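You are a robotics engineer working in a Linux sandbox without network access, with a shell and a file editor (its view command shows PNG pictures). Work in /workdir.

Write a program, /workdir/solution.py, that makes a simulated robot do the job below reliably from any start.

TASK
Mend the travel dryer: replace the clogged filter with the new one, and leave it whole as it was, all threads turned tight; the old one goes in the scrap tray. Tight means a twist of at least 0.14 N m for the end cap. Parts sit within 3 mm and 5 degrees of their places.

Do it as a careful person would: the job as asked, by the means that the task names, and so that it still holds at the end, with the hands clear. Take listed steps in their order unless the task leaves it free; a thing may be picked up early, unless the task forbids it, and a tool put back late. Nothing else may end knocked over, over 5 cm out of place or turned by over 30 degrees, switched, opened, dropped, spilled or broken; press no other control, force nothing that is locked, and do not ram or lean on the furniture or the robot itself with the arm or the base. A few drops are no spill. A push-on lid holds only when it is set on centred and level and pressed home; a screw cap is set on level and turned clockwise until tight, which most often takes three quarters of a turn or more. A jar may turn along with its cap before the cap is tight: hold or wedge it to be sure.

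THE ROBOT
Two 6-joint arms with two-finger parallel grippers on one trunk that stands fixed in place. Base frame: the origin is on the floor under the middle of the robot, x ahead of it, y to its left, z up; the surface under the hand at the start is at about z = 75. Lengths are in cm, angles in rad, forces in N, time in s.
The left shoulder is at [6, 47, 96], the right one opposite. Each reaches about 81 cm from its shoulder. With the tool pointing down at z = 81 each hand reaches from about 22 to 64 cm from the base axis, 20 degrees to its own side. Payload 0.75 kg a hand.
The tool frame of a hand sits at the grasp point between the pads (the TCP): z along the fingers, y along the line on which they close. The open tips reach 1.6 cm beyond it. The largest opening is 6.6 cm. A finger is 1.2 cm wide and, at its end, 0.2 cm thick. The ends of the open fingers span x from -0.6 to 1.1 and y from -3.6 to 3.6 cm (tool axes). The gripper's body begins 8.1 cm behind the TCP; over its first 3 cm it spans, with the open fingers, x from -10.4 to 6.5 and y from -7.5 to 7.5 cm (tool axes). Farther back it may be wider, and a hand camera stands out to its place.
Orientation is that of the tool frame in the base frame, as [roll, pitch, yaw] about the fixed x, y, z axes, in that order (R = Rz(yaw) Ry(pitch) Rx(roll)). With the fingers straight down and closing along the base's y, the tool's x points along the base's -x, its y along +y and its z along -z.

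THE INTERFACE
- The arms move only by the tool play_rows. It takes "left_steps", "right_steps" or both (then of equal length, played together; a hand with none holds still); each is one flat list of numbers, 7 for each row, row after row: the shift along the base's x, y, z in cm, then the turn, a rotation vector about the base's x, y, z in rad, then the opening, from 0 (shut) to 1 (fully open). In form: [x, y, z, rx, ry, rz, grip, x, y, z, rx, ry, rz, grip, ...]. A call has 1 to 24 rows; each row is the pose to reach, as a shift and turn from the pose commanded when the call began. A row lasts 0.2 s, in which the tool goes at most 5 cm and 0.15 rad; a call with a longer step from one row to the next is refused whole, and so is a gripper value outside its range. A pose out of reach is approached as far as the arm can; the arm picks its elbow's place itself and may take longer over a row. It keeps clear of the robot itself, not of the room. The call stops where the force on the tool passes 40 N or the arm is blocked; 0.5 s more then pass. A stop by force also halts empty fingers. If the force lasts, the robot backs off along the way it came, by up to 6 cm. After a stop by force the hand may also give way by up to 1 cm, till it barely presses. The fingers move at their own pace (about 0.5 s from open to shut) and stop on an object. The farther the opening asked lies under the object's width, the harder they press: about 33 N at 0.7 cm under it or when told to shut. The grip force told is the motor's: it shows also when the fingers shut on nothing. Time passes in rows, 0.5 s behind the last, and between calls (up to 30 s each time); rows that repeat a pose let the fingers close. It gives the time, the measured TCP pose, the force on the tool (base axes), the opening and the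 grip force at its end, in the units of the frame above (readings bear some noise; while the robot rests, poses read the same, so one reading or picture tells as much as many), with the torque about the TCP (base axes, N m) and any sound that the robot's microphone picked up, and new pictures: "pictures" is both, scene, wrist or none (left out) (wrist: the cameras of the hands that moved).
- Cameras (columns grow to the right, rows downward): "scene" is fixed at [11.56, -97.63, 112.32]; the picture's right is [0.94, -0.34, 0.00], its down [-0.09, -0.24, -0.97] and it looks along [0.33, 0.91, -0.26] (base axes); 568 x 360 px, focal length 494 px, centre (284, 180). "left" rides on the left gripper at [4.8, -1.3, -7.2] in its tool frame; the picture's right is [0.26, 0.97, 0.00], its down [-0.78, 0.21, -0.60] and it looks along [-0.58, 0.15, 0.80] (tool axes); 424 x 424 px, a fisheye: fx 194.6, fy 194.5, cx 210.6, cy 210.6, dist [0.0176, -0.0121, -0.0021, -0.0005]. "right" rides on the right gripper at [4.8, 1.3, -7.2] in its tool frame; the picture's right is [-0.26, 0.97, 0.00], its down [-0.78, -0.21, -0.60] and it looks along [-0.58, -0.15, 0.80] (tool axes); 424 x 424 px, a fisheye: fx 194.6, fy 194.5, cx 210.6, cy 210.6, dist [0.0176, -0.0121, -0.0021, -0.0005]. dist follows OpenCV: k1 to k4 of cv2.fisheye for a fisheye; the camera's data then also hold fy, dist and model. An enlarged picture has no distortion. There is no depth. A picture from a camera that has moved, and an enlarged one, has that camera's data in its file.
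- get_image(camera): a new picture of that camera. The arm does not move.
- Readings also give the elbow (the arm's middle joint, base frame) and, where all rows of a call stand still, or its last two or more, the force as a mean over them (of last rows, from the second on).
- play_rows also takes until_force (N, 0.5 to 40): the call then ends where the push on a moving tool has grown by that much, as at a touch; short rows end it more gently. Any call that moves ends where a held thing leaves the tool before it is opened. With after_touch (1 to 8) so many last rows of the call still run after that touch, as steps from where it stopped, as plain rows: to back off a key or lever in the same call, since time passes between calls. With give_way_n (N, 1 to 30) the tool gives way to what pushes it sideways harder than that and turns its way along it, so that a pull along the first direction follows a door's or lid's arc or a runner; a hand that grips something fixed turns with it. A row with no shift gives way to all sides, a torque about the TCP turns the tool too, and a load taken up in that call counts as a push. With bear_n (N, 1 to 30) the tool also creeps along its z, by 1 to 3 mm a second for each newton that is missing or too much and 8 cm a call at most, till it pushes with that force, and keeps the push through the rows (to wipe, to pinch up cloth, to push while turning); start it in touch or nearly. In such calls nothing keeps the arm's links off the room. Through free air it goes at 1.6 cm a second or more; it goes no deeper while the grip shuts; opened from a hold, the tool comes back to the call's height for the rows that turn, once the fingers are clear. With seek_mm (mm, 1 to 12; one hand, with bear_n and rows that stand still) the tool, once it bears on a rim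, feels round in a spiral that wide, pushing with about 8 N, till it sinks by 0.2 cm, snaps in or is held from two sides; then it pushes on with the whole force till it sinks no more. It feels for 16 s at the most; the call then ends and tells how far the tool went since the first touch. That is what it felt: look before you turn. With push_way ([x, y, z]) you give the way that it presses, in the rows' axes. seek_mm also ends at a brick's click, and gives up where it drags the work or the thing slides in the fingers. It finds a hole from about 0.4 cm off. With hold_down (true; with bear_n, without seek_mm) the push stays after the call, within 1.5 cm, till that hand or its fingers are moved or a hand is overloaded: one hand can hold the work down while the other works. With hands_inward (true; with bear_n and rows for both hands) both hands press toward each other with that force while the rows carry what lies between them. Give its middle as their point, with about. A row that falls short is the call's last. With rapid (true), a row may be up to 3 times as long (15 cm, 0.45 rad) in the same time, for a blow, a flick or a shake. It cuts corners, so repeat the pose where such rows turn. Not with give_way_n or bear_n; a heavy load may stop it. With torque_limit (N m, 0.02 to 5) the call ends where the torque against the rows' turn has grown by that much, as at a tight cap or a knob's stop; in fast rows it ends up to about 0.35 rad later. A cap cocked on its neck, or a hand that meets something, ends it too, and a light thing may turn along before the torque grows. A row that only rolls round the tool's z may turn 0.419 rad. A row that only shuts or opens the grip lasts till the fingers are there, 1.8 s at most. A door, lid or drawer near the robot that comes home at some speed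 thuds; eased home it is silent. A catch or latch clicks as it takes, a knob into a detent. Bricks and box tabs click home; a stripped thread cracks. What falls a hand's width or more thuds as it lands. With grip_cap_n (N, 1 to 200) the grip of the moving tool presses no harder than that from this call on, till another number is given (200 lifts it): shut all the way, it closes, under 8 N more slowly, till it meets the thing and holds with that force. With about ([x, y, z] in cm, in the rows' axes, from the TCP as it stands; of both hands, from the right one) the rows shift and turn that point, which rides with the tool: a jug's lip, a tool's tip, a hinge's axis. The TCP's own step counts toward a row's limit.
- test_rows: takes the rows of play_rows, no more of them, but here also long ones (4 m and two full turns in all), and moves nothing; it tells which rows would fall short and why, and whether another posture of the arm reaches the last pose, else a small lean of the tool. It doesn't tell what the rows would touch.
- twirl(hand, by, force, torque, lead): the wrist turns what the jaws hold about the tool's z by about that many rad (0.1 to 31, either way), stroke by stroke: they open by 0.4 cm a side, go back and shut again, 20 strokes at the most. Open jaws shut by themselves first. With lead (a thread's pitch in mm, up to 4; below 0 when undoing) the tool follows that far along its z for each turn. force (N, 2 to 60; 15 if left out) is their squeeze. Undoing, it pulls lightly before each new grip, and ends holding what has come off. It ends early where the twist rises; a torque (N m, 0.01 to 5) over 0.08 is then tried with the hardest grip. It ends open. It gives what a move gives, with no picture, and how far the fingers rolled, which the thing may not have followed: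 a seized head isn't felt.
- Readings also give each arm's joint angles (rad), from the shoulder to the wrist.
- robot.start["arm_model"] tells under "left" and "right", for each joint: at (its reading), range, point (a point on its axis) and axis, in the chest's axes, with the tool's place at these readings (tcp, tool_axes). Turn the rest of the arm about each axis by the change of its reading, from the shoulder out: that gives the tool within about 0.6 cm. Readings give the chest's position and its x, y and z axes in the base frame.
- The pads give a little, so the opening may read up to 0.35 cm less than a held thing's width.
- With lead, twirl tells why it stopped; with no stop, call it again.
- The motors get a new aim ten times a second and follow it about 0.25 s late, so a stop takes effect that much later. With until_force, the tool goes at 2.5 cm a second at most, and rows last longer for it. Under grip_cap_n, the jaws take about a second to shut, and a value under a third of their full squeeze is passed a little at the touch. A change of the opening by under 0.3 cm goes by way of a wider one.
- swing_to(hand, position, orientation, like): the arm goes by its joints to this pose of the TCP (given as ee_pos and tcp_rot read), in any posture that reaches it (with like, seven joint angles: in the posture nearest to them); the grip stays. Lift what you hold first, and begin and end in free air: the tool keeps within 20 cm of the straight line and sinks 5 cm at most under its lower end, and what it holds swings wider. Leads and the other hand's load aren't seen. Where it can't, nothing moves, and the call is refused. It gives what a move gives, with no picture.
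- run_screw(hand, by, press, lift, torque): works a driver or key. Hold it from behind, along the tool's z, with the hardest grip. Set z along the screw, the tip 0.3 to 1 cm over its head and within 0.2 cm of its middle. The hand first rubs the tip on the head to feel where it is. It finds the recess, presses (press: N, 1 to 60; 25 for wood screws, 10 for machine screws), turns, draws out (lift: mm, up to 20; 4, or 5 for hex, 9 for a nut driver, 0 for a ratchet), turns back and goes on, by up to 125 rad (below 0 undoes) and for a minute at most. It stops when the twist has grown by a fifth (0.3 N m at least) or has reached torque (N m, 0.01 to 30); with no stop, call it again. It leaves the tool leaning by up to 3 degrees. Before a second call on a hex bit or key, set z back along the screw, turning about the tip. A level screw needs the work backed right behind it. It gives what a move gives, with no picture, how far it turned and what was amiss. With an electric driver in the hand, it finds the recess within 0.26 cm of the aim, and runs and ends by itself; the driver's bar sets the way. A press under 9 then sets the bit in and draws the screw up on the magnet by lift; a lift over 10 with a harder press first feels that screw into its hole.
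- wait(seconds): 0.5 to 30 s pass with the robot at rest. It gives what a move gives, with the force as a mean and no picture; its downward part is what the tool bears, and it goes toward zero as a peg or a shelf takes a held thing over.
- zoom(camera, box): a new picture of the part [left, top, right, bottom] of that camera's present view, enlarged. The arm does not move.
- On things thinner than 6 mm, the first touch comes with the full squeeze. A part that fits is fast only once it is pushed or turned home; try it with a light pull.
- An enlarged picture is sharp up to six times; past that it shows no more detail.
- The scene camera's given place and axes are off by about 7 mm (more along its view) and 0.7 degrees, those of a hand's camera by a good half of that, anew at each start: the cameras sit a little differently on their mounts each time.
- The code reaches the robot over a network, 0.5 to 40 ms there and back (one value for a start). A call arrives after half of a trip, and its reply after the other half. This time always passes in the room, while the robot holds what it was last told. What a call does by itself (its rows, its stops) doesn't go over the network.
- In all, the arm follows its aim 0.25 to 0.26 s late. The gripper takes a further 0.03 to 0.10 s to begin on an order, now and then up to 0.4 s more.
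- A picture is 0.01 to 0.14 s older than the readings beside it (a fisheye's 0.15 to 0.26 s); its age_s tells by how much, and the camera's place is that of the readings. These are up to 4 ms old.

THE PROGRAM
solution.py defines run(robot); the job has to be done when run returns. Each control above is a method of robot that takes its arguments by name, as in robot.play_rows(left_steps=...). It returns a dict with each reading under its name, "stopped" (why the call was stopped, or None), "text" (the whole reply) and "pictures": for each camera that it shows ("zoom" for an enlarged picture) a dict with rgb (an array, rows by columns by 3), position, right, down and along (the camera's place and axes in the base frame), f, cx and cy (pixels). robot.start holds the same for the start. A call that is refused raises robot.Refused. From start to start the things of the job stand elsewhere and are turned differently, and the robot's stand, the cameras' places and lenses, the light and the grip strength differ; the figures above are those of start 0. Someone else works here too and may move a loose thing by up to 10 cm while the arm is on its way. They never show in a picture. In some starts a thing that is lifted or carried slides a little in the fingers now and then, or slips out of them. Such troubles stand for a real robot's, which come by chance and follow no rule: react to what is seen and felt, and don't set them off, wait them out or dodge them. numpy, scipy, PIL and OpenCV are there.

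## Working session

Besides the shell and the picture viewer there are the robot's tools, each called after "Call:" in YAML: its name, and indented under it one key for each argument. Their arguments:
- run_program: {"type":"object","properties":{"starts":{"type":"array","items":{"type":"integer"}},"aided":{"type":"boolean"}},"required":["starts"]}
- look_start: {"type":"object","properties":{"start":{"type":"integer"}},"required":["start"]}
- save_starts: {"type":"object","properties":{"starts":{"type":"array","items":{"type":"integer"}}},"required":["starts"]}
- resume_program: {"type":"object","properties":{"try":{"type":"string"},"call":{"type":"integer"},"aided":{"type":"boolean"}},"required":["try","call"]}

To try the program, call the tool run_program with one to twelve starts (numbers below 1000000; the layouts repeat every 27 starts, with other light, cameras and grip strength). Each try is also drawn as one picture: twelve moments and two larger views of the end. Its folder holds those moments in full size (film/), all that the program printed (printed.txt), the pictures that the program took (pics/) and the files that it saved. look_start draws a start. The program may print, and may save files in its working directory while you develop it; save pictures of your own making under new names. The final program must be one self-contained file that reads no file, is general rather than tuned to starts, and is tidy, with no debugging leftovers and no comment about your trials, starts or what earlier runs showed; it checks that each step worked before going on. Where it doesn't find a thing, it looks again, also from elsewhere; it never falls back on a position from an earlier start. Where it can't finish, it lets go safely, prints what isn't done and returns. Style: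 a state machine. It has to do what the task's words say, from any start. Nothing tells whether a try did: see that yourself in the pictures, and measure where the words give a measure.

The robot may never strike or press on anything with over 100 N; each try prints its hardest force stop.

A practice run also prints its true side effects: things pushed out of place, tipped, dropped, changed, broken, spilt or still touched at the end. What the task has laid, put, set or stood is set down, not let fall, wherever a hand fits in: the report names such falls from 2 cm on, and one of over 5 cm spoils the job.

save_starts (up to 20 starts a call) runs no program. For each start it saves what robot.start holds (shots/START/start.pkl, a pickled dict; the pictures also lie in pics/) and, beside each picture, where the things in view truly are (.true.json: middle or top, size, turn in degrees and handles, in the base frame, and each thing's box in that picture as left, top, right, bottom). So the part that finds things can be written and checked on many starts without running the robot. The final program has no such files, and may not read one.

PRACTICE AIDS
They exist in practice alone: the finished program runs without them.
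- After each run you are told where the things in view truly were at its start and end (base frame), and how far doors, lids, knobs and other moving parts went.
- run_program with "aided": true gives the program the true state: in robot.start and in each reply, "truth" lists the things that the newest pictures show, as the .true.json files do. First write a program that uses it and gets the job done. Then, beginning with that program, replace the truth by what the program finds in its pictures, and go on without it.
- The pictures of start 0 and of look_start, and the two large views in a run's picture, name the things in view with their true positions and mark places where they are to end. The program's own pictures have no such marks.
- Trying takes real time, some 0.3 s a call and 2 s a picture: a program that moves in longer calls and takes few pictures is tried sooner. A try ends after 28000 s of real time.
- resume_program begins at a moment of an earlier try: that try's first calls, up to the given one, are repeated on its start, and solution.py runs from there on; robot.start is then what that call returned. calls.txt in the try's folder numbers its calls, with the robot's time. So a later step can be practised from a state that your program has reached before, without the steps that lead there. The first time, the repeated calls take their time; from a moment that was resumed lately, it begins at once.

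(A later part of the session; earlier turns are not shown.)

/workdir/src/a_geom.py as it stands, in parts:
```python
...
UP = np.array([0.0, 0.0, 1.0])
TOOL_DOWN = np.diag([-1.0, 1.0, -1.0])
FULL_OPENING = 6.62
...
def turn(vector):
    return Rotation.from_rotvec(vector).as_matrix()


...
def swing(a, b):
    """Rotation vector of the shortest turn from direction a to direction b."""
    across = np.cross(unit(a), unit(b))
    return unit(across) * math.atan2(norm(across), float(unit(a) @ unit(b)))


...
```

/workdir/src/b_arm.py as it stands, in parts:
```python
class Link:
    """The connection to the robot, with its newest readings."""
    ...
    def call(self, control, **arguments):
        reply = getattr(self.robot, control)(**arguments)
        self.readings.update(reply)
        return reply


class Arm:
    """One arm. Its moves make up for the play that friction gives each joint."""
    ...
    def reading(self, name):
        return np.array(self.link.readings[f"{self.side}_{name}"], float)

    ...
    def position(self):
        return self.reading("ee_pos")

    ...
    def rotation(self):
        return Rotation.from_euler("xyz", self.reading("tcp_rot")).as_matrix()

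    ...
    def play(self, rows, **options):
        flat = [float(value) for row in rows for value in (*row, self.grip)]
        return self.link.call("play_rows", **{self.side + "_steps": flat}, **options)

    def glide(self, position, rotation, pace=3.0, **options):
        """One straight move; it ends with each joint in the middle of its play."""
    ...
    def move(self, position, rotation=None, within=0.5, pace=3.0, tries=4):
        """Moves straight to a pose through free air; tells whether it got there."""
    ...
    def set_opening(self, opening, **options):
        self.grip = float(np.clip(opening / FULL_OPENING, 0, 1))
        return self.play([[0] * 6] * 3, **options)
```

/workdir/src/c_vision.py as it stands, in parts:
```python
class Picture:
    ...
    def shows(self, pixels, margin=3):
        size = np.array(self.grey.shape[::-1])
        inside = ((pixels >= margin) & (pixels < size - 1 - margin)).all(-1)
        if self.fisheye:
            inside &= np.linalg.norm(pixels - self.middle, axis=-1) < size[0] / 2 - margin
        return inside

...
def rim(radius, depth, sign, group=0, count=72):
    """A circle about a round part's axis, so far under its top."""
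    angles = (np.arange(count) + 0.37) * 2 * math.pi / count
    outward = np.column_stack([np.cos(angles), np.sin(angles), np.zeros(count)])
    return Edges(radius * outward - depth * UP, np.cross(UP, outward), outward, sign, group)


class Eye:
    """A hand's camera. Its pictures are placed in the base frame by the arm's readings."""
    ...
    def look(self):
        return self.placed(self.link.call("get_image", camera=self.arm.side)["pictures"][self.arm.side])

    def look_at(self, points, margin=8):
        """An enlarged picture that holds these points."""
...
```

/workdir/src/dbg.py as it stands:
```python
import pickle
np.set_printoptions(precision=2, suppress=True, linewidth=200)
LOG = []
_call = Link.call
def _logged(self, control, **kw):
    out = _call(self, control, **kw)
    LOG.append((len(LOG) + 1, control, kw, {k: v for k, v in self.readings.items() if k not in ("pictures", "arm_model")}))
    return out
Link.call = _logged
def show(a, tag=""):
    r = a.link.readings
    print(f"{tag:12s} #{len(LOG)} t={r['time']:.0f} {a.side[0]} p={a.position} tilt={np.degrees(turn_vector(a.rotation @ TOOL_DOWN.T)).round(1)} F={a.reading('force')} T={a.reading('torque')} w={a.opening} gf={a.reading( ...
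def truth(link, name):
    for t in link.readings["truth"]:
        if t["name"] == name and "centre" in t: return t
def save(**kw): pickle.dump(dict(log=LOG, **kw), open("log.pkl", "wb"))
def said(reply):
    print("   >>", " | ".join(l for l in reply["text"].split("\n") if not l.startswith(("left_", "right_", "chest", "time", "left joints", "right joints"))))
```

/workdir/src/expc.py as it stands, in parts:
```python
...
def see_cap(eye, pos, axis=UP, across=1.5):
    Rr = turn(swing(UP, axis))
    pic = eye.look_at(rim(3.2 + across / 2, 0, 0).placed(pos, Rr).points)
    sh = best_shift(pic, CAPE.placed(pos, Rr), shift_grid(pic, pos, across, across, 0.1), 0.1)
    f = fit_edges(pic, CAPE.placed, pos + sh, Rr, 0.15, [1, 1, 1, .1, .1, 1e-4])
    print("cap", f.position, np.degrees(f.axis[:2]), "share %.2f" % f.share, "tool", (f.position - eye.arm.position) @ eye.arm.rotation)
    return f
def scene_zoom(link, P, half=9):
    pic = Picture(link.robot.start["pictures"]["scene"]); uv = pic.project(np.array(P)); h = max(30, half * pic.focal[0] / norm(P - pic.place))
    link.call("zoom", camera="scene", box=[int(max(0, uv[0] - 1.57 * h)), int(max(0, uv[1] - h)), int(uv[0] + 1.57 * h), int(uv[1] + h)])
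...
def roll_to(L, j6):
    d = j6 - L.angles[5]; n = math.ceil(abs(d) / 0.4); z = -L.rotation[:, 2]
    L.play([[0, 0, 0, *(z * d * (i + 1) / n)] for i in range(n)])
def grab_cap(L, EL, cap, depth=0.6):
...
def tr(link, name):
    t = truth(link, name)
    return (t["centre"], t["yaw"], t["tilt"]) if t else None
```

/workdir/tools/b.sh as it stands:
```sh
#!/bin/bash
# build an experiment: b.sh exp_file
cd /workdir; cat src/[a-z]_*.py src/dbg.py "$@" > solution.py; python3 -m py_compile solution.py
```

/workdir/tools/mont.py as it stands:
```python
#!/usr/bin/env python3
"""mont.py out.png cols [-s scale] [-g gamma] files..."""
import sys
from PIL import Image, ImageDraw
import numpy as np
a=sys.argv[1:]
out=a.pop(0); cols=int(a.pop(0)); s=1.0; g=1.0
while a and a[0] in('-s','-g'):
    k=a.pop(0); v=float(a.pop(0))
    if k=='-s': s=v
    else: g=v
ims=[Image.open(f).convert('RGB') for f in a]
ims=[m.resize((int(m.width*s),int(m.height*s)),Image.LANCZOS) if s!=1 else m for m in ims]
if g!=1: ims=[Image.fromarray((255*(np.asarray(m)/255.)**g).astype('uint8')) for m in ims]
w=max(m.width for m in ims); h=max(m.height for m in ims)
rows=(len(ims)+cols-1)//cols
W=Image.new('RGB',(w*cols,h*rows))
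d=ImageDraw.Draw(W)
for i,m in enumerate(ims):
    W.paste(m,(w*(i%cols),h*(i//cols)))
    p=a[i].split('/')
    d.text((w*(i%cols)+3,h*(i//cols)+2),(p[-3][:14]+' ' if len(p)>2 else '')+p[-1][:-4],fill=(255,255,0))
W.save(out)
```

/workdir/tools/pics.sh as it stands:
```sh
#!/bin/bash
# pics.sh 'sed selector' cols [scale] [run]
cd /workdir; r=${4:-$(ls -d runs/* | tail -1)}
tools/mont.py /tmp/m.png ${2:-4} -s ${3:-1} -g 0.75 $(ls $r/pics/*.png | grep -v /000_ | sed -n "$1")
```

```bash
cd /workdir; head -30 $(ls -d runs/* | tail -1)/printed.txt | cut -c1-200; tools/pics.sh '9p;17,23p' 4 0.75
```

```text
True array([ 4.72, -1.3 , -6.8 ])
shut         #11 t=20 r p=[23.94 -8.17 87.71] tilt=[ 28.1 -61.6  43.2] F=[-1.8  0.1 -0.1] T=[ 0.02 -0.15 -0.05] w=3.01 gf=33.0 stop=None
cap [31.38  0.59 93.82] [1.34 0.39] share 0.90 tool [ 0.11 -0.25  4.32]
cap [31.43  0.56 93.95] [1.34 0.51] share 0.90 tool [0.01 0.01 1.92]
cap [31.44  0.66 93.97] [1.44 0.21] share 0.91 tool [-0.09 -0.06 -0.9 ]
shut         #32 t=51 l p=[31.43  0.61 93.09] tilt=[  1.7   1.  136.3] F=[-2.5  3.2  0.4] T=[-0.03 -0.01 -0.16] w=5.72 gf=32.9 stop=None
roll         #33 t=53 l p=[31.2   0.49 93.24] tilt=[  1.   -0.5 176.7] F=[-5.1  8.7  0.2] T=[-0.48  0.04 -0.14] w=5.72 gf=33.1 stop=None
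roll         #34 t=54 l p=[31.17  0.36 93.41] tilt=[   0.2    1.6 -143.1] F=[-4.4 10.7 -4.8] T=[-0.51 -0.27 -0.17] w=5.72 gf=33.2 stop=None
cap [31.25  0.4  94.3 ] [ 0.57 -0.62] share 0.84 tool [ 0.09 -0.   -0.89]
([31.3, 0.3, 92.9], -46.0, 1) ([29.1, -2.7, 83.6], -127.0, 1)
roll         #36 t=56 l p=[31.16  0.38 93.39] tilt=[   1.1    3.1 -102.4] F=[-7.1 10.3 -5.2] T=[-0.31 -0.14 -0.12] w=5.72 gf=33.0 stop=None
roll         #37 t=57 l p=[31.22  0.41 93.45] tilt=[  1.3   3.7 -62. ] F=[-2.2  5.1 -3. ] T=[-0.26  0.22 -0.14] w=5.72 gf=33.1 stop=None
cap [31.15  0.53 94.34] [ 0.28 -0.47] share 0.90 tool [ 0.19 -0.02 -0.88]
([31.0, 0.5, 92.9], 36.0, 1) ([28.8, -2.6, 83.6], -126.0, 1)
roll         #39 t=59 l p=[31.36  0.34 93.71] tilt=[  1.5   3.9 -21.2] F=[ 1.2 -0.3  0.5] T=[-0.22 -0.04 -0.15] w=5.72 gf=32.6 stop=None
roll         #40 t=60 l p=[31.66  0.23 93.48] tilt=[ 1.5  3.7 19.8] F=[  8.3 -10.4   4.6] T=[-0.41 -0.06 -0.19] w=5.71 gf=32.8 stop=None
cap [31.53  0.16 94.38] [ 0.59 -1.93] share 0.85 tool [ 0.2   0.01 -0.89]
([31.3, 0.0, 92.9], 118.0, 2) ([29.0, -2.7, 83.5], -128.0, 2)
roll         #42 t=62 l p=[31.75  0.35 93.49] tilt=[ 1.3  3.  60.5] F=[  7.3 -10.6   3.5] T=[-0.24 -0.42 -0.13] w=5.71 gf=32.5 stop=None
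roll         #43 t=64 l p=[31.72  0.46 93.5 ] tilt=[  1.3   2.3 101.2] F=[ 6.3 -9.8  4.8] T=[ 0.12 -0.26 -0.1 ] w=5.71 gf=32.5 stop=None
cap [31.76  0.34 94.39] [ 2.07 -1.31] share 0.90 tool [ 0.14  0.02 -0.89]
([31.7, 0.0, 92.9], -161.0, 2) ([29.1, -2.8, 83.5], -128.0, 2)
cap [31.51  0.38 94.32] [ 1.92 -0.86] share 0.84 tool [ 0.38 -0.06  4.06]
cap [31.59  0.37 94.25] [ 1.94 -0.8 ] share 0.85 tool [ 0.1  -0.    1.85]
cap [31.65  0.4  94.36] [ 1.89 -0.76] share 0.84 tool [ 0.02  0.03 -0.54]
shut         #66 t=96 l p=[31.64  0.43 93.83] tilt=[  2.5  -0.1 136.6] F=[-2.3  4.9 -0.5] T=[ 0.05 -0.02 -0.04] w=5.77 gf=33.2 stop=None
roll         #67 t=97 l p=[31.56  0.23 93.91] tilt=[  1.6  -1.7 177.1] F=[-0.7  0.2 -0.2] T=[-0.04  0.31 -0.11] w=5.78 gf=33.1 stop=None
roll         #68 t=99 l p=[31.48  0.13 94.02] tilt=[   0.1    3.1 -142.6] F=[-7.1 11.3 -6.2] T=[-0.78 -0.26 -0.16] w=5.78 gf=32.7 stop=None
cap [31.53  0.14 94.55] [ 1.07 -1.66] share 0.90 tool [ 0.05  0.   -0.53]
([31.6, 0.1, 93.1], -79.0, 2) ([29.2, -2.7, 83.6], -128.0, 2)
```

View /tmp/m.png

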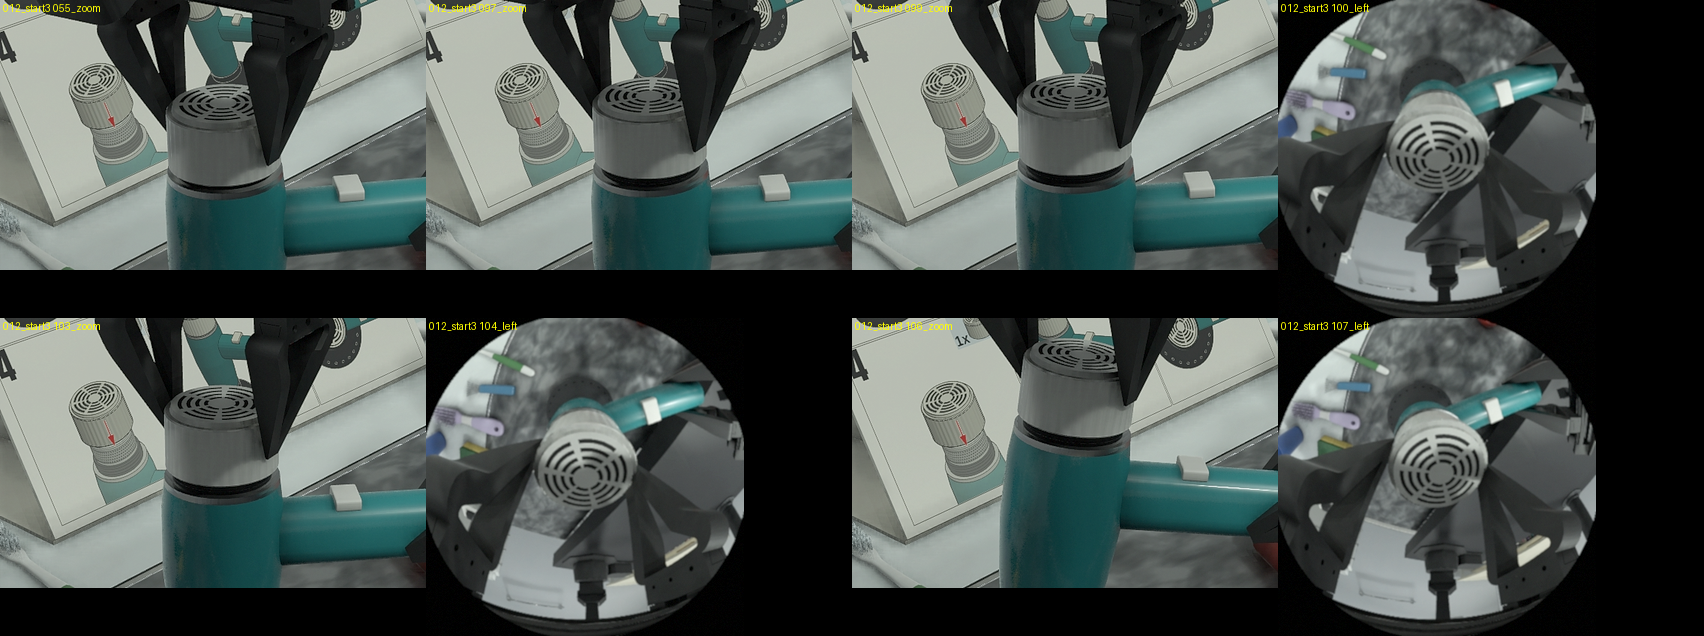

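```bash
cd /workdir; cat >> src/expc.py <<'EOF'
def resume(robot, start, place, axes):
    s0 = pickle.load(open(f"/workdir/shots/{start}/start.pkl", "rb"))
    print("resume keys", [k for k in robot.start if not k.startswith(("left", "right"))], list(robot.start.get("pictures", {})))
    now = dict(robot.start); robot.start = s0
    link = Link(robot); L, R = Arm(link, "left"), Arm(link, "right"); EL, ER = Eye(link, L), Eye(link, R)
    link.readings.update(now); EL.place = np.array(place); EL.axes = turn(np.array(axes) / 1000)
    for a in (L, R): a.grip = 0.0 if a.reading("gripper_force") > 5 else a.opening / FULL_OPENING
    L.grip = min(L.grip, 1.0); R.grip = min(R.grip, 1.0)
    return link, L, R, EL, ER
EOF
cat > src/exp9.py <<'EOF'
def run(robot):
    link, L, R, EL, ER = resume(robot, 3, [4.72, -1.3, -6.8], [-546.31, -418.63, 1264.23])
    cap = np.array([31.5, 0.4, 94.5])
    L.set_opening(9); R.set_opening(4.5); R.set_opening(0)
    L.move(L.position + 3.5 * UP, None, 0.3, pace=0.7)
    roll_to(L, -2.85); L.move(cap + [0, 0, 4], None, 0.5)
    f = grab_cap(L, EL, cap)
    for k in range(8):
        Q = turn(f.axis * 0.71 * (k + 1)) @ (Q0 := L.rotation if k == 0 else Q0)
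        P0 = L.position if k == 0 else P0
        L.glide(P0 + f.axis * 0.3 * 0.71 * (k + 1) / 6.283, Q)
        print(np.degrees(-L.rotation[:2, 2])); show(L, "roll")
        see_cap(EL, L.position + 0.6 * UP, UP, 0.5); print(tr(link, "end cap"), tr(link, "cordless travel dryer"))
    for k in range(3):
        L.move(L.position + (0.6, 1.0, 4.0)[k] * UP, None, 0.15, pace=0.5, tries=1); show(L, "lift"); scene_zoom(link, cap - 2 * UP, 7); EL.look()
        print(tr(link, "end cap"), tr(link, "cordless travel dryer"))
    print([t for t in link.readings["truth"] if t.get("centre", [0, 0, 0])[2] > 87])
    save()
EOF
tools/b.sh src/expc.py src/exp9.py; sed -n '76,80p' runs/012_start3/calls.txt
```

```text
76 106.8 s play_rows
77 108.3 s play_rows
78 108.4 s zoom
79 108.5 s zoom
80 110.2 s play_rows
```

Call:
resume_program:
  try: "012_start3"
  call: 78
  aided: true

```text
start 3: the program ran to its end; ended at 175 s after 48 calls; force stops 0; side effects: hd body is still touched; hd cap is still touched; picture: runs/013_start3/film.png
truly, at the start (base frame, cm): cordless travel dryer middle [28.7, -2.5, 83.4], turned -131.0 degrees; new filter middle [37.1, 15.0, 76.5], turned 44.0 degrees; end cap middle [31.3, 0.4, 92.5], turned -131.0 degrees; scrap tray top [31.5, -26.4, 75.4], turned -114.0 degrees; scrap tray middle [31.5, -26.4, 76.4], turned -114.0 degrees; old toothbrush middle [51.0, -3.5, 75.8], turned -10.0 degrees; brush-cleaning rake middle [50.1, 3.0, 75.7], turned 10.0 degrees; sponge middle [50.0, 20.0, 76.6]; dryer leaflet middle [66.5, -28.5, 88.3], turned -90.0 degrees
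truly, at the end (base frame, cm): cordless travel dryer middle [29.2, -2.6, 83.4], turned -128.0 degrees; new filter middle [37.1, 15.0, 76.5], turned 44.0 degrees; mesh cage middle [31.7, 0.3, 92.8], turned -127.0 degrees; end cap middle [31.8, 0.2, 98.5], turned 128.0 degrees; scrap tray middle [31.5, -26.4, 76.4], turned -114.0 degrees; old toothbrush middle [51.0, -3.5, 75.8], turned -10.0 degrees; brush-cleaning rake middle [50.1, 3.0, 75.7], turned 10.0 degrees; sponge middle [50.0, 20.0, 76.6]; lilac hairbrush middle [55.6, 11.0, 76.4], turned 3.0 degrees; plastic cup middle [65.5, 20.0, 80.0], turned -90.0 degrees
102. ] F=[-4.1  4.5 -0.9] T=[-0.07  0.02 -0.13] w=5.79 gf=32.4 stop=None
cap [31.42  0.7  94.87] [ 0.59 -0.3 ] share 0.88 tool [ 0.18  0.01 -0.56]
([31.4, 0.7, 93.4], -76.0, 1) ([29.1, -2.5, 83.4], -128.0, 0)
[ 0.92 -0.28]
roll         #30 t=156 l p=[31.49  0.63 94.15] tilt=[ -0.2   1.  -60.8] F=[-2.5  2.8 -0.2] T=[ 0.03  0.01 -0.08] w=5.79 gf=33.3 stop=None
cap [31.42  0.79 94.72] [ 0.96 -0.13] share 0.90 tool [ 0.18  0.01 -0.56]
([31.3, 0.7, 93.2], -35.0, 1) ([28.9, -2.4, 83.5], -127.0, 0)
[ 1.   -0.27]
roll         #32 t=159 l p=[31.7   0.77 94.07] tilt=[  0.1   1.  -20.2] F=[ 1.  -3.7  2. ] T=[ 0.03  0.01 -0.09] w=5.79 gf=33.3 stop=None
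cap [31.54  0.83 94.64] [ 0.9  -0.42] share 0.90 tool [ 0.18  0.   -0.56]
([31.3, 0.7, 93.2], 6.0, 1) ([29.0, -2.4, 83.5], -128.0, 0)
[ 1.17 -0.51]
roll         #34 t=162 l p=[31.76  0.93 94.05] tilt=[ 0.7  1.1 20.8] F=[-1.3  2.4  2.1] T=[-0.11 -0.03 -0.05] w=5.79 gf=32.6 stop=None
cap [31.6   0.87 94.62] [ 1.28 -0.68] share 0.90 tool [ 0.18  0.01 -0.56]
([31.4, 0.6, 93.2], 47.0, 1) ([29.0, -2.5, 83.4], -128.0, 0)
[ 1.18 -0.65]
roll         #36 t=166 l p=[31.72  1.   94.16] tilt=[ 1.2  0.7 61.1] F=[-2.8  3.2 -0.4] T=[ 0.09  0.11 -0.02] w=5.79 gf=33.0 stop=None
cap [31.64  0.84 94.72] [ 1.19 -0.68] share 0.83 tool [ 0.18  0.01 -0.56]
([31.5, 0.5, 93.3], 87.0, 1) ([29.0, -2.5, 83.4], -128.0, 0)
[ 0.82 -0.65]
roll         #38 t=169 l p=[31.65  0.82 94.36] tilt=[  1.2   0.  102. ] F=[-7.1 11.4  0.6] T=[ 0.    0.1  -0.06] w=5.79 gf=33.1 stop=None
cap [31.69  0.64 94.92] [ 0.82 -0.68] share 0.88 tool [ 0.18  0.01 -0.56]
([31.6, 0.3, 93.5], 128.0, 1) ([29.1, -2.6, 83.4], -128.0, 0)
lift         #40 t=170 l p=[31.74  0.66 94.95] tilt=[  0.9   0.1 102. ] F=[-2.5  4.3  0.1] T=[ 0.03 -0.05 -0.02] w=5.79 gf=33.0 stop=None
([31.7, 0.2, 94.0], 128.0, 1) ([29.2, -2.6, 83.4], -128.0, 0)
lift         #43 t=172 l p=[31.85  0.68 95.84] tilt=[  0.9  -0.3 102. ] F=[-3.5  8.  -1.7] T=[-0.12  0.03 -0.04] w=5.79 gf=33.0 stop=None
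([31.8, 0.2, 95.0], 128.0, 1) ([29.2, -2.6, 83.4], -128.0, 0)
lift         #46 t=175 l p=[31.8   0.7  99.38] tilt=[  1.4  -0.4 102. ] F=[-5.1 10.1 -4.3] T=[-0.16 -0.01 -0.05] w=5.79 gf=33.0 stop=None
([31.8, 0.2, 98.5], 128.0, 2) ([29.2, -2.6, 83.4], -128.0, 0)
[{'name': 'mesh cage', 'centre': [31.7, 0.3, 92.8], 'size': [4.8, 4.8, 1.9], 'yaw': -127.0, 'tilt': 0, 'foot_top_z': [91.8, 93.7]}, {'name': 'end cap', 'centre': [31.8, 0.2, 98.5], 'size': [5.9, 5.9, 3.4], 'yaw': 128.0, 'tilt': 2, 'foot_top_z': [96.7, 100.3]}]
```

```bash
cd /workdir; cat > src/exp10.py <<'EOF'
def views(link, L, EL, P, hs=(6, 2.5), tilt=[0.023, 0.004]):
    Q = turn(swing(UP, np.array([*tilt, 1]))) @ TOOL_DOWN
    for h in hs:
        L.move(P + h * UP, Q, 0.15); EL.look_at(np.vstack([rim(3.3, 0, 0).points + P, rim(3.3, 2.5, 0).points + P]))
    scene_zoom(link, P - 1 * UP, 5)
    return Q
def put(link, L, EL, xy, z):
    L.move([L.position[0], L.position[1], 101], None); L.move([*xy, 101], TOOL_DOWN); L.move([*xy, z + 1.2], TOOL_DOWN, 0.3); show(L, "over")
    out = L.play([[0, 0, -0.25 * (i + 1), 0, 0, 0] for i in range(9)], until_force=6); show(L, "touch")
    L.set_opening(9); L.move(L.position + 4 * UP, None, 0.3, pace=1)
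def run(robot):
    link, L, R, EL, ER = resume(robot, 3, [4.72, -1.3, -6.8], [-546.31, -418.63, 1264.23])
    L.move(L.position + 2 * UP); roll_to(L, 1.0)
    put(link, L, EL, (28, 24), 78.4 - 0.6); see_cap(EL, np.array([28, 24, 78.4])); print(tr(link, "end cap"))
    L.move([28, 24, 101]); P = np.array([31.85, 0.55, 93.7 - 0.25]); L.move(P + 8 * UP)
    Q = views(link, L, EL, P)
    L.move(P + 0.3 * UP, Q, 0.1, pace=0.5); box = lambda: np.vstack([rim(3.3, 0, 0).points + L.position, rim(3.3, 4, 0).points + L.position])
    L.set_opening(0, grip_cap_n=15); show(L, "shut"); EL.look_at(box()); scene_zoom(link, P - 1 * UP, 5)
    L.move(L.position + 2.5 * UP, Q, 0.15, pace=0.5); show(L, "lifted"); EL.look_at(box()); scene_zoom(link, P, 5)
    print([t for t in link.readings["truth"] if t.get("centre", [0, 0, 0])[2] > 87])
    put(link, L, EL, (29, 33), 76.9 + 0.3); views(link, L, EL, np.array([29, 33, 76.9]), (3,)); print(tr(link, "mesh cage"))
    L.move([29, 33, 101]); P = P - 0.2 * UP; L.move(P + 8 * UP)
    Q = views(link, L, EL, P)
    L.move(P + 0.3 * UP, Q, 0.1, pace=0.5)
    L.set_opening(0); show(L, "shut"); EL.look_at(box())
    L.move(L.position + 2.5 * UP, Q, 0.15, pace=0.5); show(L, "lifted"); EL.look_at(box()); scene_zoom(link, P, 5)
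    print([t for t in link.readings["truth"] if t.get("centre", [0, 0, 0])[2] > 87])
    put(link, L, EL, (38, 27), 78 + 0.3); views(link, L, EL, np.array([38, 27, 78]), (3,)); print(tr(link, "clogged filter"))
    L.move([38, 27, 101]); P = P - 1.6 * UP; L.move(P + 8 * UP)
    Q = views(link, L, EL, P)
    save()
EOF
tools/b.sh src/expc.py src/exp10.py; tail -3 runs/013_start3/calls.txt
```

```text
124 175.3 s play_rows
125 175.3 s zoom
126 175.3 s get_image
```

Call:
resume_program:
  try: "013_start3"
  call: 126
  aided: true

```text
start 3: the program crashed; ended at 241 s after 43 calls; force stops 0; side effects: hd body is still touched; picture: runs/014_start3/film.png
truly, at the start (base frame, cm): cordless travel dryer middle [28.7, -2.5, 83.4], turned -131.0 degrees; new filter middle [37.1, 15.0, 76.5], turned 44.0 degrees; end cap middle [31.3, 0.4, 92.5], turned -131.0 degrees; scrap tray top [31.5, -26.4, 75.4], turned -114.0 degrees; scrap tray middle [31.5, -26.4, 76.4], turned -114.0 degrees; old toothbrush middle [51.0, -3.5, 75.8], turned -10.0 degrees; brush-cleaning rake middle [50.1, 3.0, 75.7], turned 10.0 degrees; sponge middle [50.0, 20.0, 76.6]; dryer leaflet middle [66.5, -28.5, 88.3], turned -90.0 degrees
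truly, at the end (base frame, cm): cordless travel dryer middle [29.2, -2.6, 83.4], turned -129.0 degrees; new filter middle [37.1, 15.0, 76.5], turned 44.0 degrees; mesh cage middle [28.9, 32.8, 75.9], turned -130.0 degrees; end cap middle [27.8, 23.7, 76.7], turned 25.0 degrees; clogged filter middle [31.7, 0.4, 91.9], turned -127.0 degrees; scrap tray middle [31.5, -26.4, 76.4], turned -114.0 degrees; sponge middle [50.0, 20.0, 76.6]; hair dryer plug middle [52.8, 42.5, 79.1], turned -90.0 degrees; old toothbrush middle [51.0, -3.5, 75.8], turned -10.0 degrees; brush-cleaning rake middle [50.1, 3.0, 75.7], turned 10.0 degrees; lilac hairbrush middle [55.6, 11.0, 76.4], turned 3.0 degrees; plastic cup middle [65.5, 20.0, 80.0], turned -90.0 degrees; hair dryer cord middle [52.7, 47.8, 50.6]
sked; the commanded pose now lies on the row's line, as far along as the tool got
cap [27.93 23.9  78.13] [0.91 0.37] share 0.90 tool [ 0.26 -0.06  3.37]
([27.8, 23.7, 76.7], 25.0, 0)
shut         #28 t=221 l p=[31.92  0.43 93.85] tilt=[-0.4  1.1 -0.1] F=[ 2.2 -2.9  0.9] T=[ 0.02 -0.06 -0.04] w=4.66 gf=12.3 stop=None
lifted       #31 t=224 l p=[31.81  0.41 96.37] tilt=[-0.3  1.5  0.2] F=[-3.1  5.7 -1.6] T=[-0.04 -0.09  0.05] w=4.66 gf=12.5 stop=None
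[{'name': 'mesh cage', 'centre': [31.6, 0.3, 95.3], 'size': [4.8, 4.8, 1.9], 'yaw': -129.0, 'tilt': 1, 'foot_top_z': [94.3, 96.3]}, {'name': 'clogged filter', 'centre': [31.7, 0.4, 91.9], 'size': [4.2, 4.2, 3.0], 'yaw': -127.0, 'tilt': 0, 'foot_top_z': [90.4, 93.4]}]
over         #37 t=234 l p=[28.88 33.03 78.56] tilt=[ 0.1 -0.2 -0.1] F=[ 1.7 -0.4 -1.9] T=[-0.09 -0.09 -0.02] w=4.66 gf=12.5 stop=None
touch        #38 t=236 l p=[29.04 32.96 76.98] tilt=[ 0.  -0.4 -0.2] F=[0.  0.3 0.1] T=[-0.17 -0.16 -0.04] w=4.68 gf=12.0 stop=stopped in row 9 (left hand): the force on the tool changed by as much as was asked; the commanded pose now lies on the row's line, as far along as the tool got
Traceback (most recent call last):
  File "solution.py", line 496, in run
    put(link, L, EL, (29, 33), 76.9 + 0.3); views(link, L, EL, np.array([29, 33, 76.9]), (3,)); print(tr(link, "mesh cage"))
                                            ~~~~~^^^^^^^^^^^^^^^^^^^^^^^^^^^^^^^^^^^^^^^^^^^^^
  File "solution.py", line 480, in views
    scene_zoom(link, P - 1 * UP, 5)
    ~~~~~~~~~~^^^^^^^^^^^^^^^^^^^^^
  File "solution.py", line 435, in scene_zoom
    link.call("zoom", camera="scene", box=[int(max(0, uv[0] - 1.57 * h)), int(max(0, uv[1] - h)), int(uv[0] + 1.57 * h), int(uv[1] + h)])
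    ~~~~~~~~~^^^^^^^^^^^^^^^^^^^^^^^^^^^^^^^^^^^^^^^^^^^^^^^^^^^^^^^^^^^^^^^^^^^^^^^^^^^^^^^^^^^^^^^^^^^^^^^^^^^^^^^^^^^^^^^^^^^^^^^^^^^^
  File "solution.py", line 412, in _logged
    out = _call(self, control, **kw)
  File "solution.py", line 62, in call
    reply = getattr(self.robot, control)(**arguments)
Refused: 382 is not a number from 0 to 360
```

```bash
cd /workdir; tools/pics.sh '2,24p' 5 0.6
```

```text
(no output)
```

View /tmp/m.png

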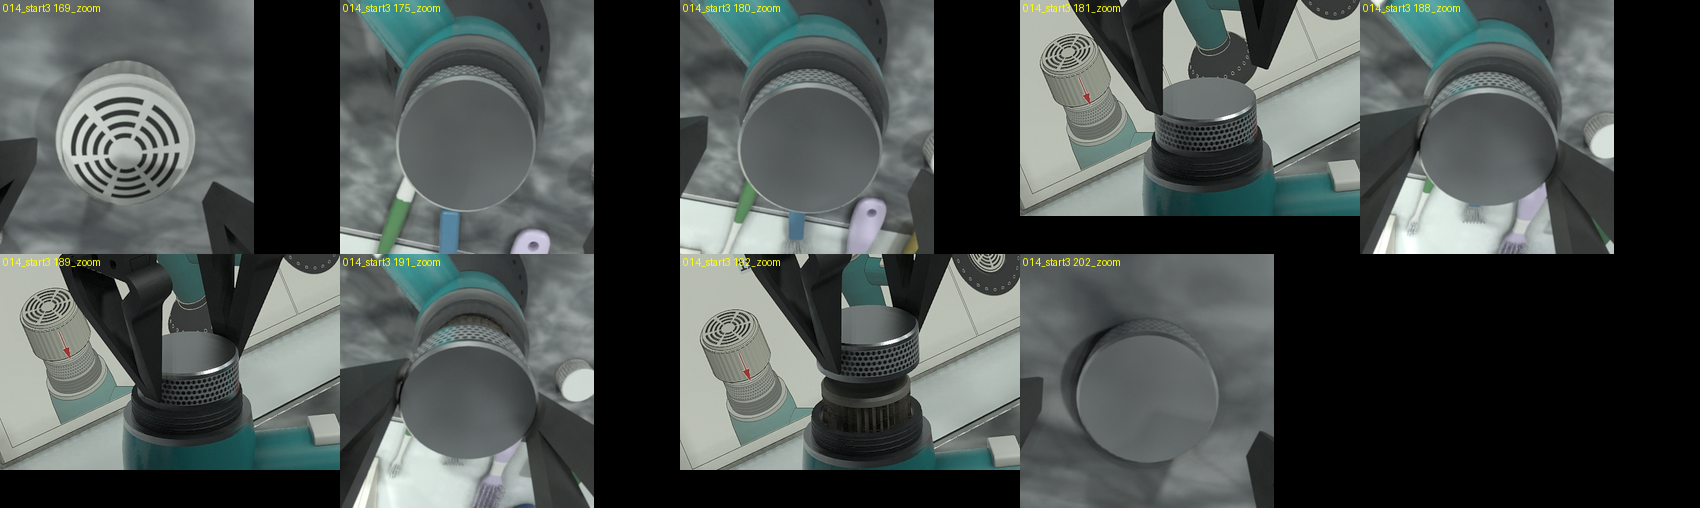

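```bash
cd /workdir; python3 - <<'EOF'
s=open('src/expc.py').read()
s=s.replace('int(uv[0] + 1.57 * h), int(uv[1] + h)])','int(min(568, uv[0] + 1.57 * h)), int(min(360, uv[1] + h))])').replace("    link.call(\"zoom\", camera=\"scene\"","    if pic.shows(uv): link.call(\"zoom\", camera=\"scene\"")
open('src/expc.py','w').write(s)
s=open('src/exp10.py').read()
a=s.index("    L.move(L.position + 2 * UP); roll_to"); b=s.index("    L.move([29, 33, 101]); P = P - 0.2")
s=s[:a]+"    P = np.array([31.85, 0.55, 93.7 - 0.25]); box = lambda: np.vstack([rim(3.3, 0, 0).points + L.position, rim(3.3, 4, 0).points + L.position])\n    L.move([29, 33, 95]); EL.look()\n"+s[b:]
s=s.replace("    save()","    scene_zoom(link, P, 3); L.move([35, 18, 105]); EL.look()\n    save()")
open('src/exp10.py','w').write(s)
EOF
tools/b.sh src/expc.py src/exp10.py; tail -3 runs/014_start3/calls.txt
```

```text
166 239.6 s play_rows
167 241.1 s play_rows
168 241.1 s zoom
```

Call:
resume_program:
  try: "014_start3"
  call: 168
  aided: true

```text
start 3: the program ran to its end; ended at 312 s after 50 calls; force stops 0; side effects: hd body is still touched; picture: runs/015_start3/film.png
truly, at the start (base frame, cm): cordless travel dryer middle [28.7, -2.5, 83.4], turned -131.0 degrees; new filter middle [37.1, 15.0, 76.5], turned 44.0 degrees; end cap middle [31.3, 0.4, 92.5], turned -131.0 degrees; scrap tray top [31.5, -26.4, 75.4], turned -114.0 degrees; scrap tray middle [31.5, -26.4, 76.4], turned -114.0 degrees; old toothbrush middle [51.0, -3.5, 75.8], turned -10.0 degrees; brush-cleaning rake middle [50.1, 3.0, 75.7], turned 10.0 degrees; sponge middle [50.0, 20.0, 76.6]; dryer leaflet middle [66.5, -28.5, 88.3], turned -90.0 degrees
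truly, at the end (base frame, cm): cordless travel dryer middle [29.2, -2.6, 83.4], turned -129.0 degrees; new filter middle [37.1, 15.0, 76.5], turned 44.0 degrees; mesh cage middle [29.1, 32.6, 75.9], turned -127.0 degrees; end cap middle [27.9, 23.6, 76.7], turned 28.0 degrees; clogged filter middle [38.2, 26.7, 76.5], turned -129.0 degrees; scrap tray top [31.5, -26.4, 75.4], turned -114.0 degrees; scrap tray middle [31.5, -26.4, 76.4], turned -114.0 degrees; old toothbrush middle [51.0, -3.5, 75.8], turned -10.0 degrees; brush-cleaning rake middle [50.1, 3.0, 75.7], turned 10.0 degrees; sponge middle [50.0, 20.0, 76.6]; lilac hairbrush middle [55.6, 11.0, 76.4], turned 3.0 degrees; hair dryer plug middle [52.8, 42.5, 79.1], turned -90.0 degrees; plastic cup middle [65.5, 20.0, 80.0], turned -90.0 degrees
truly, parts that move: spray bottle trigger turns from 0 (shut) to 20 (open) degrees: -0 at the start, -0 to -0 on the way, -0 at the end
resume keys ['stopped', 'text', 'time', 'chest position', 'chest axes', '2.75 times; it has an f, cx and cy of its own', 'truth', 'pictures', 'arm_model'] ['zoom']
shut         #17 t=266 l p=[31.86  0.51 93.69] tilt=[-0.2  1.2  0.1] F=[ 1.2 -0.5  2.5] T=[0.23 0.13 0.07] w=4.06 gf=12.9 stop=None
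lifted       #22 t=273 l p=[31.91  0.48 96.64] tilt=[-0.2  1.1 -0.1] F=[-4.2  6.7 -3.2] T=[-0.12  0.01 -0.03] w=4.06 gf=12.6 stop=None
[{'name': 'clogged filter', 'centre': [31.7, 0.3, 94.8], 'size': [4.2, 4.2, 3.0], 'yaw': -128.0, 'tilt': 0, 'foot_top_z': [93.3, 96.3]}]
over         #29 t=284 l p=[37.97 27.01 79.49] tilt=[0. 0. 0.] F=[-1.8  3.2 -0.5] T=[-0.07 -0.1  -0.02] w=4.06 gf=12.2 stop=None
touch        #30 t=287 l p=[38.26 26.84 78.33] tilt=[-0.3 -0.7  0.1] F=[ 4.1 -1.6 -0.5] T=[-0.07  0.02 -0.07] w=4.06 gf=13.2 stop=stopped in row 9 (left hand): the force on the tool changed by as much as was asked; the commanded pose now lies on the row's line, as far along as the tool got
([38.2, 26.7, 76.5], -129.0, 0)
```

```bash
cd /workdir; tools/pics.sh '2,24p' 4 0.75
```

```text
(no output)
```

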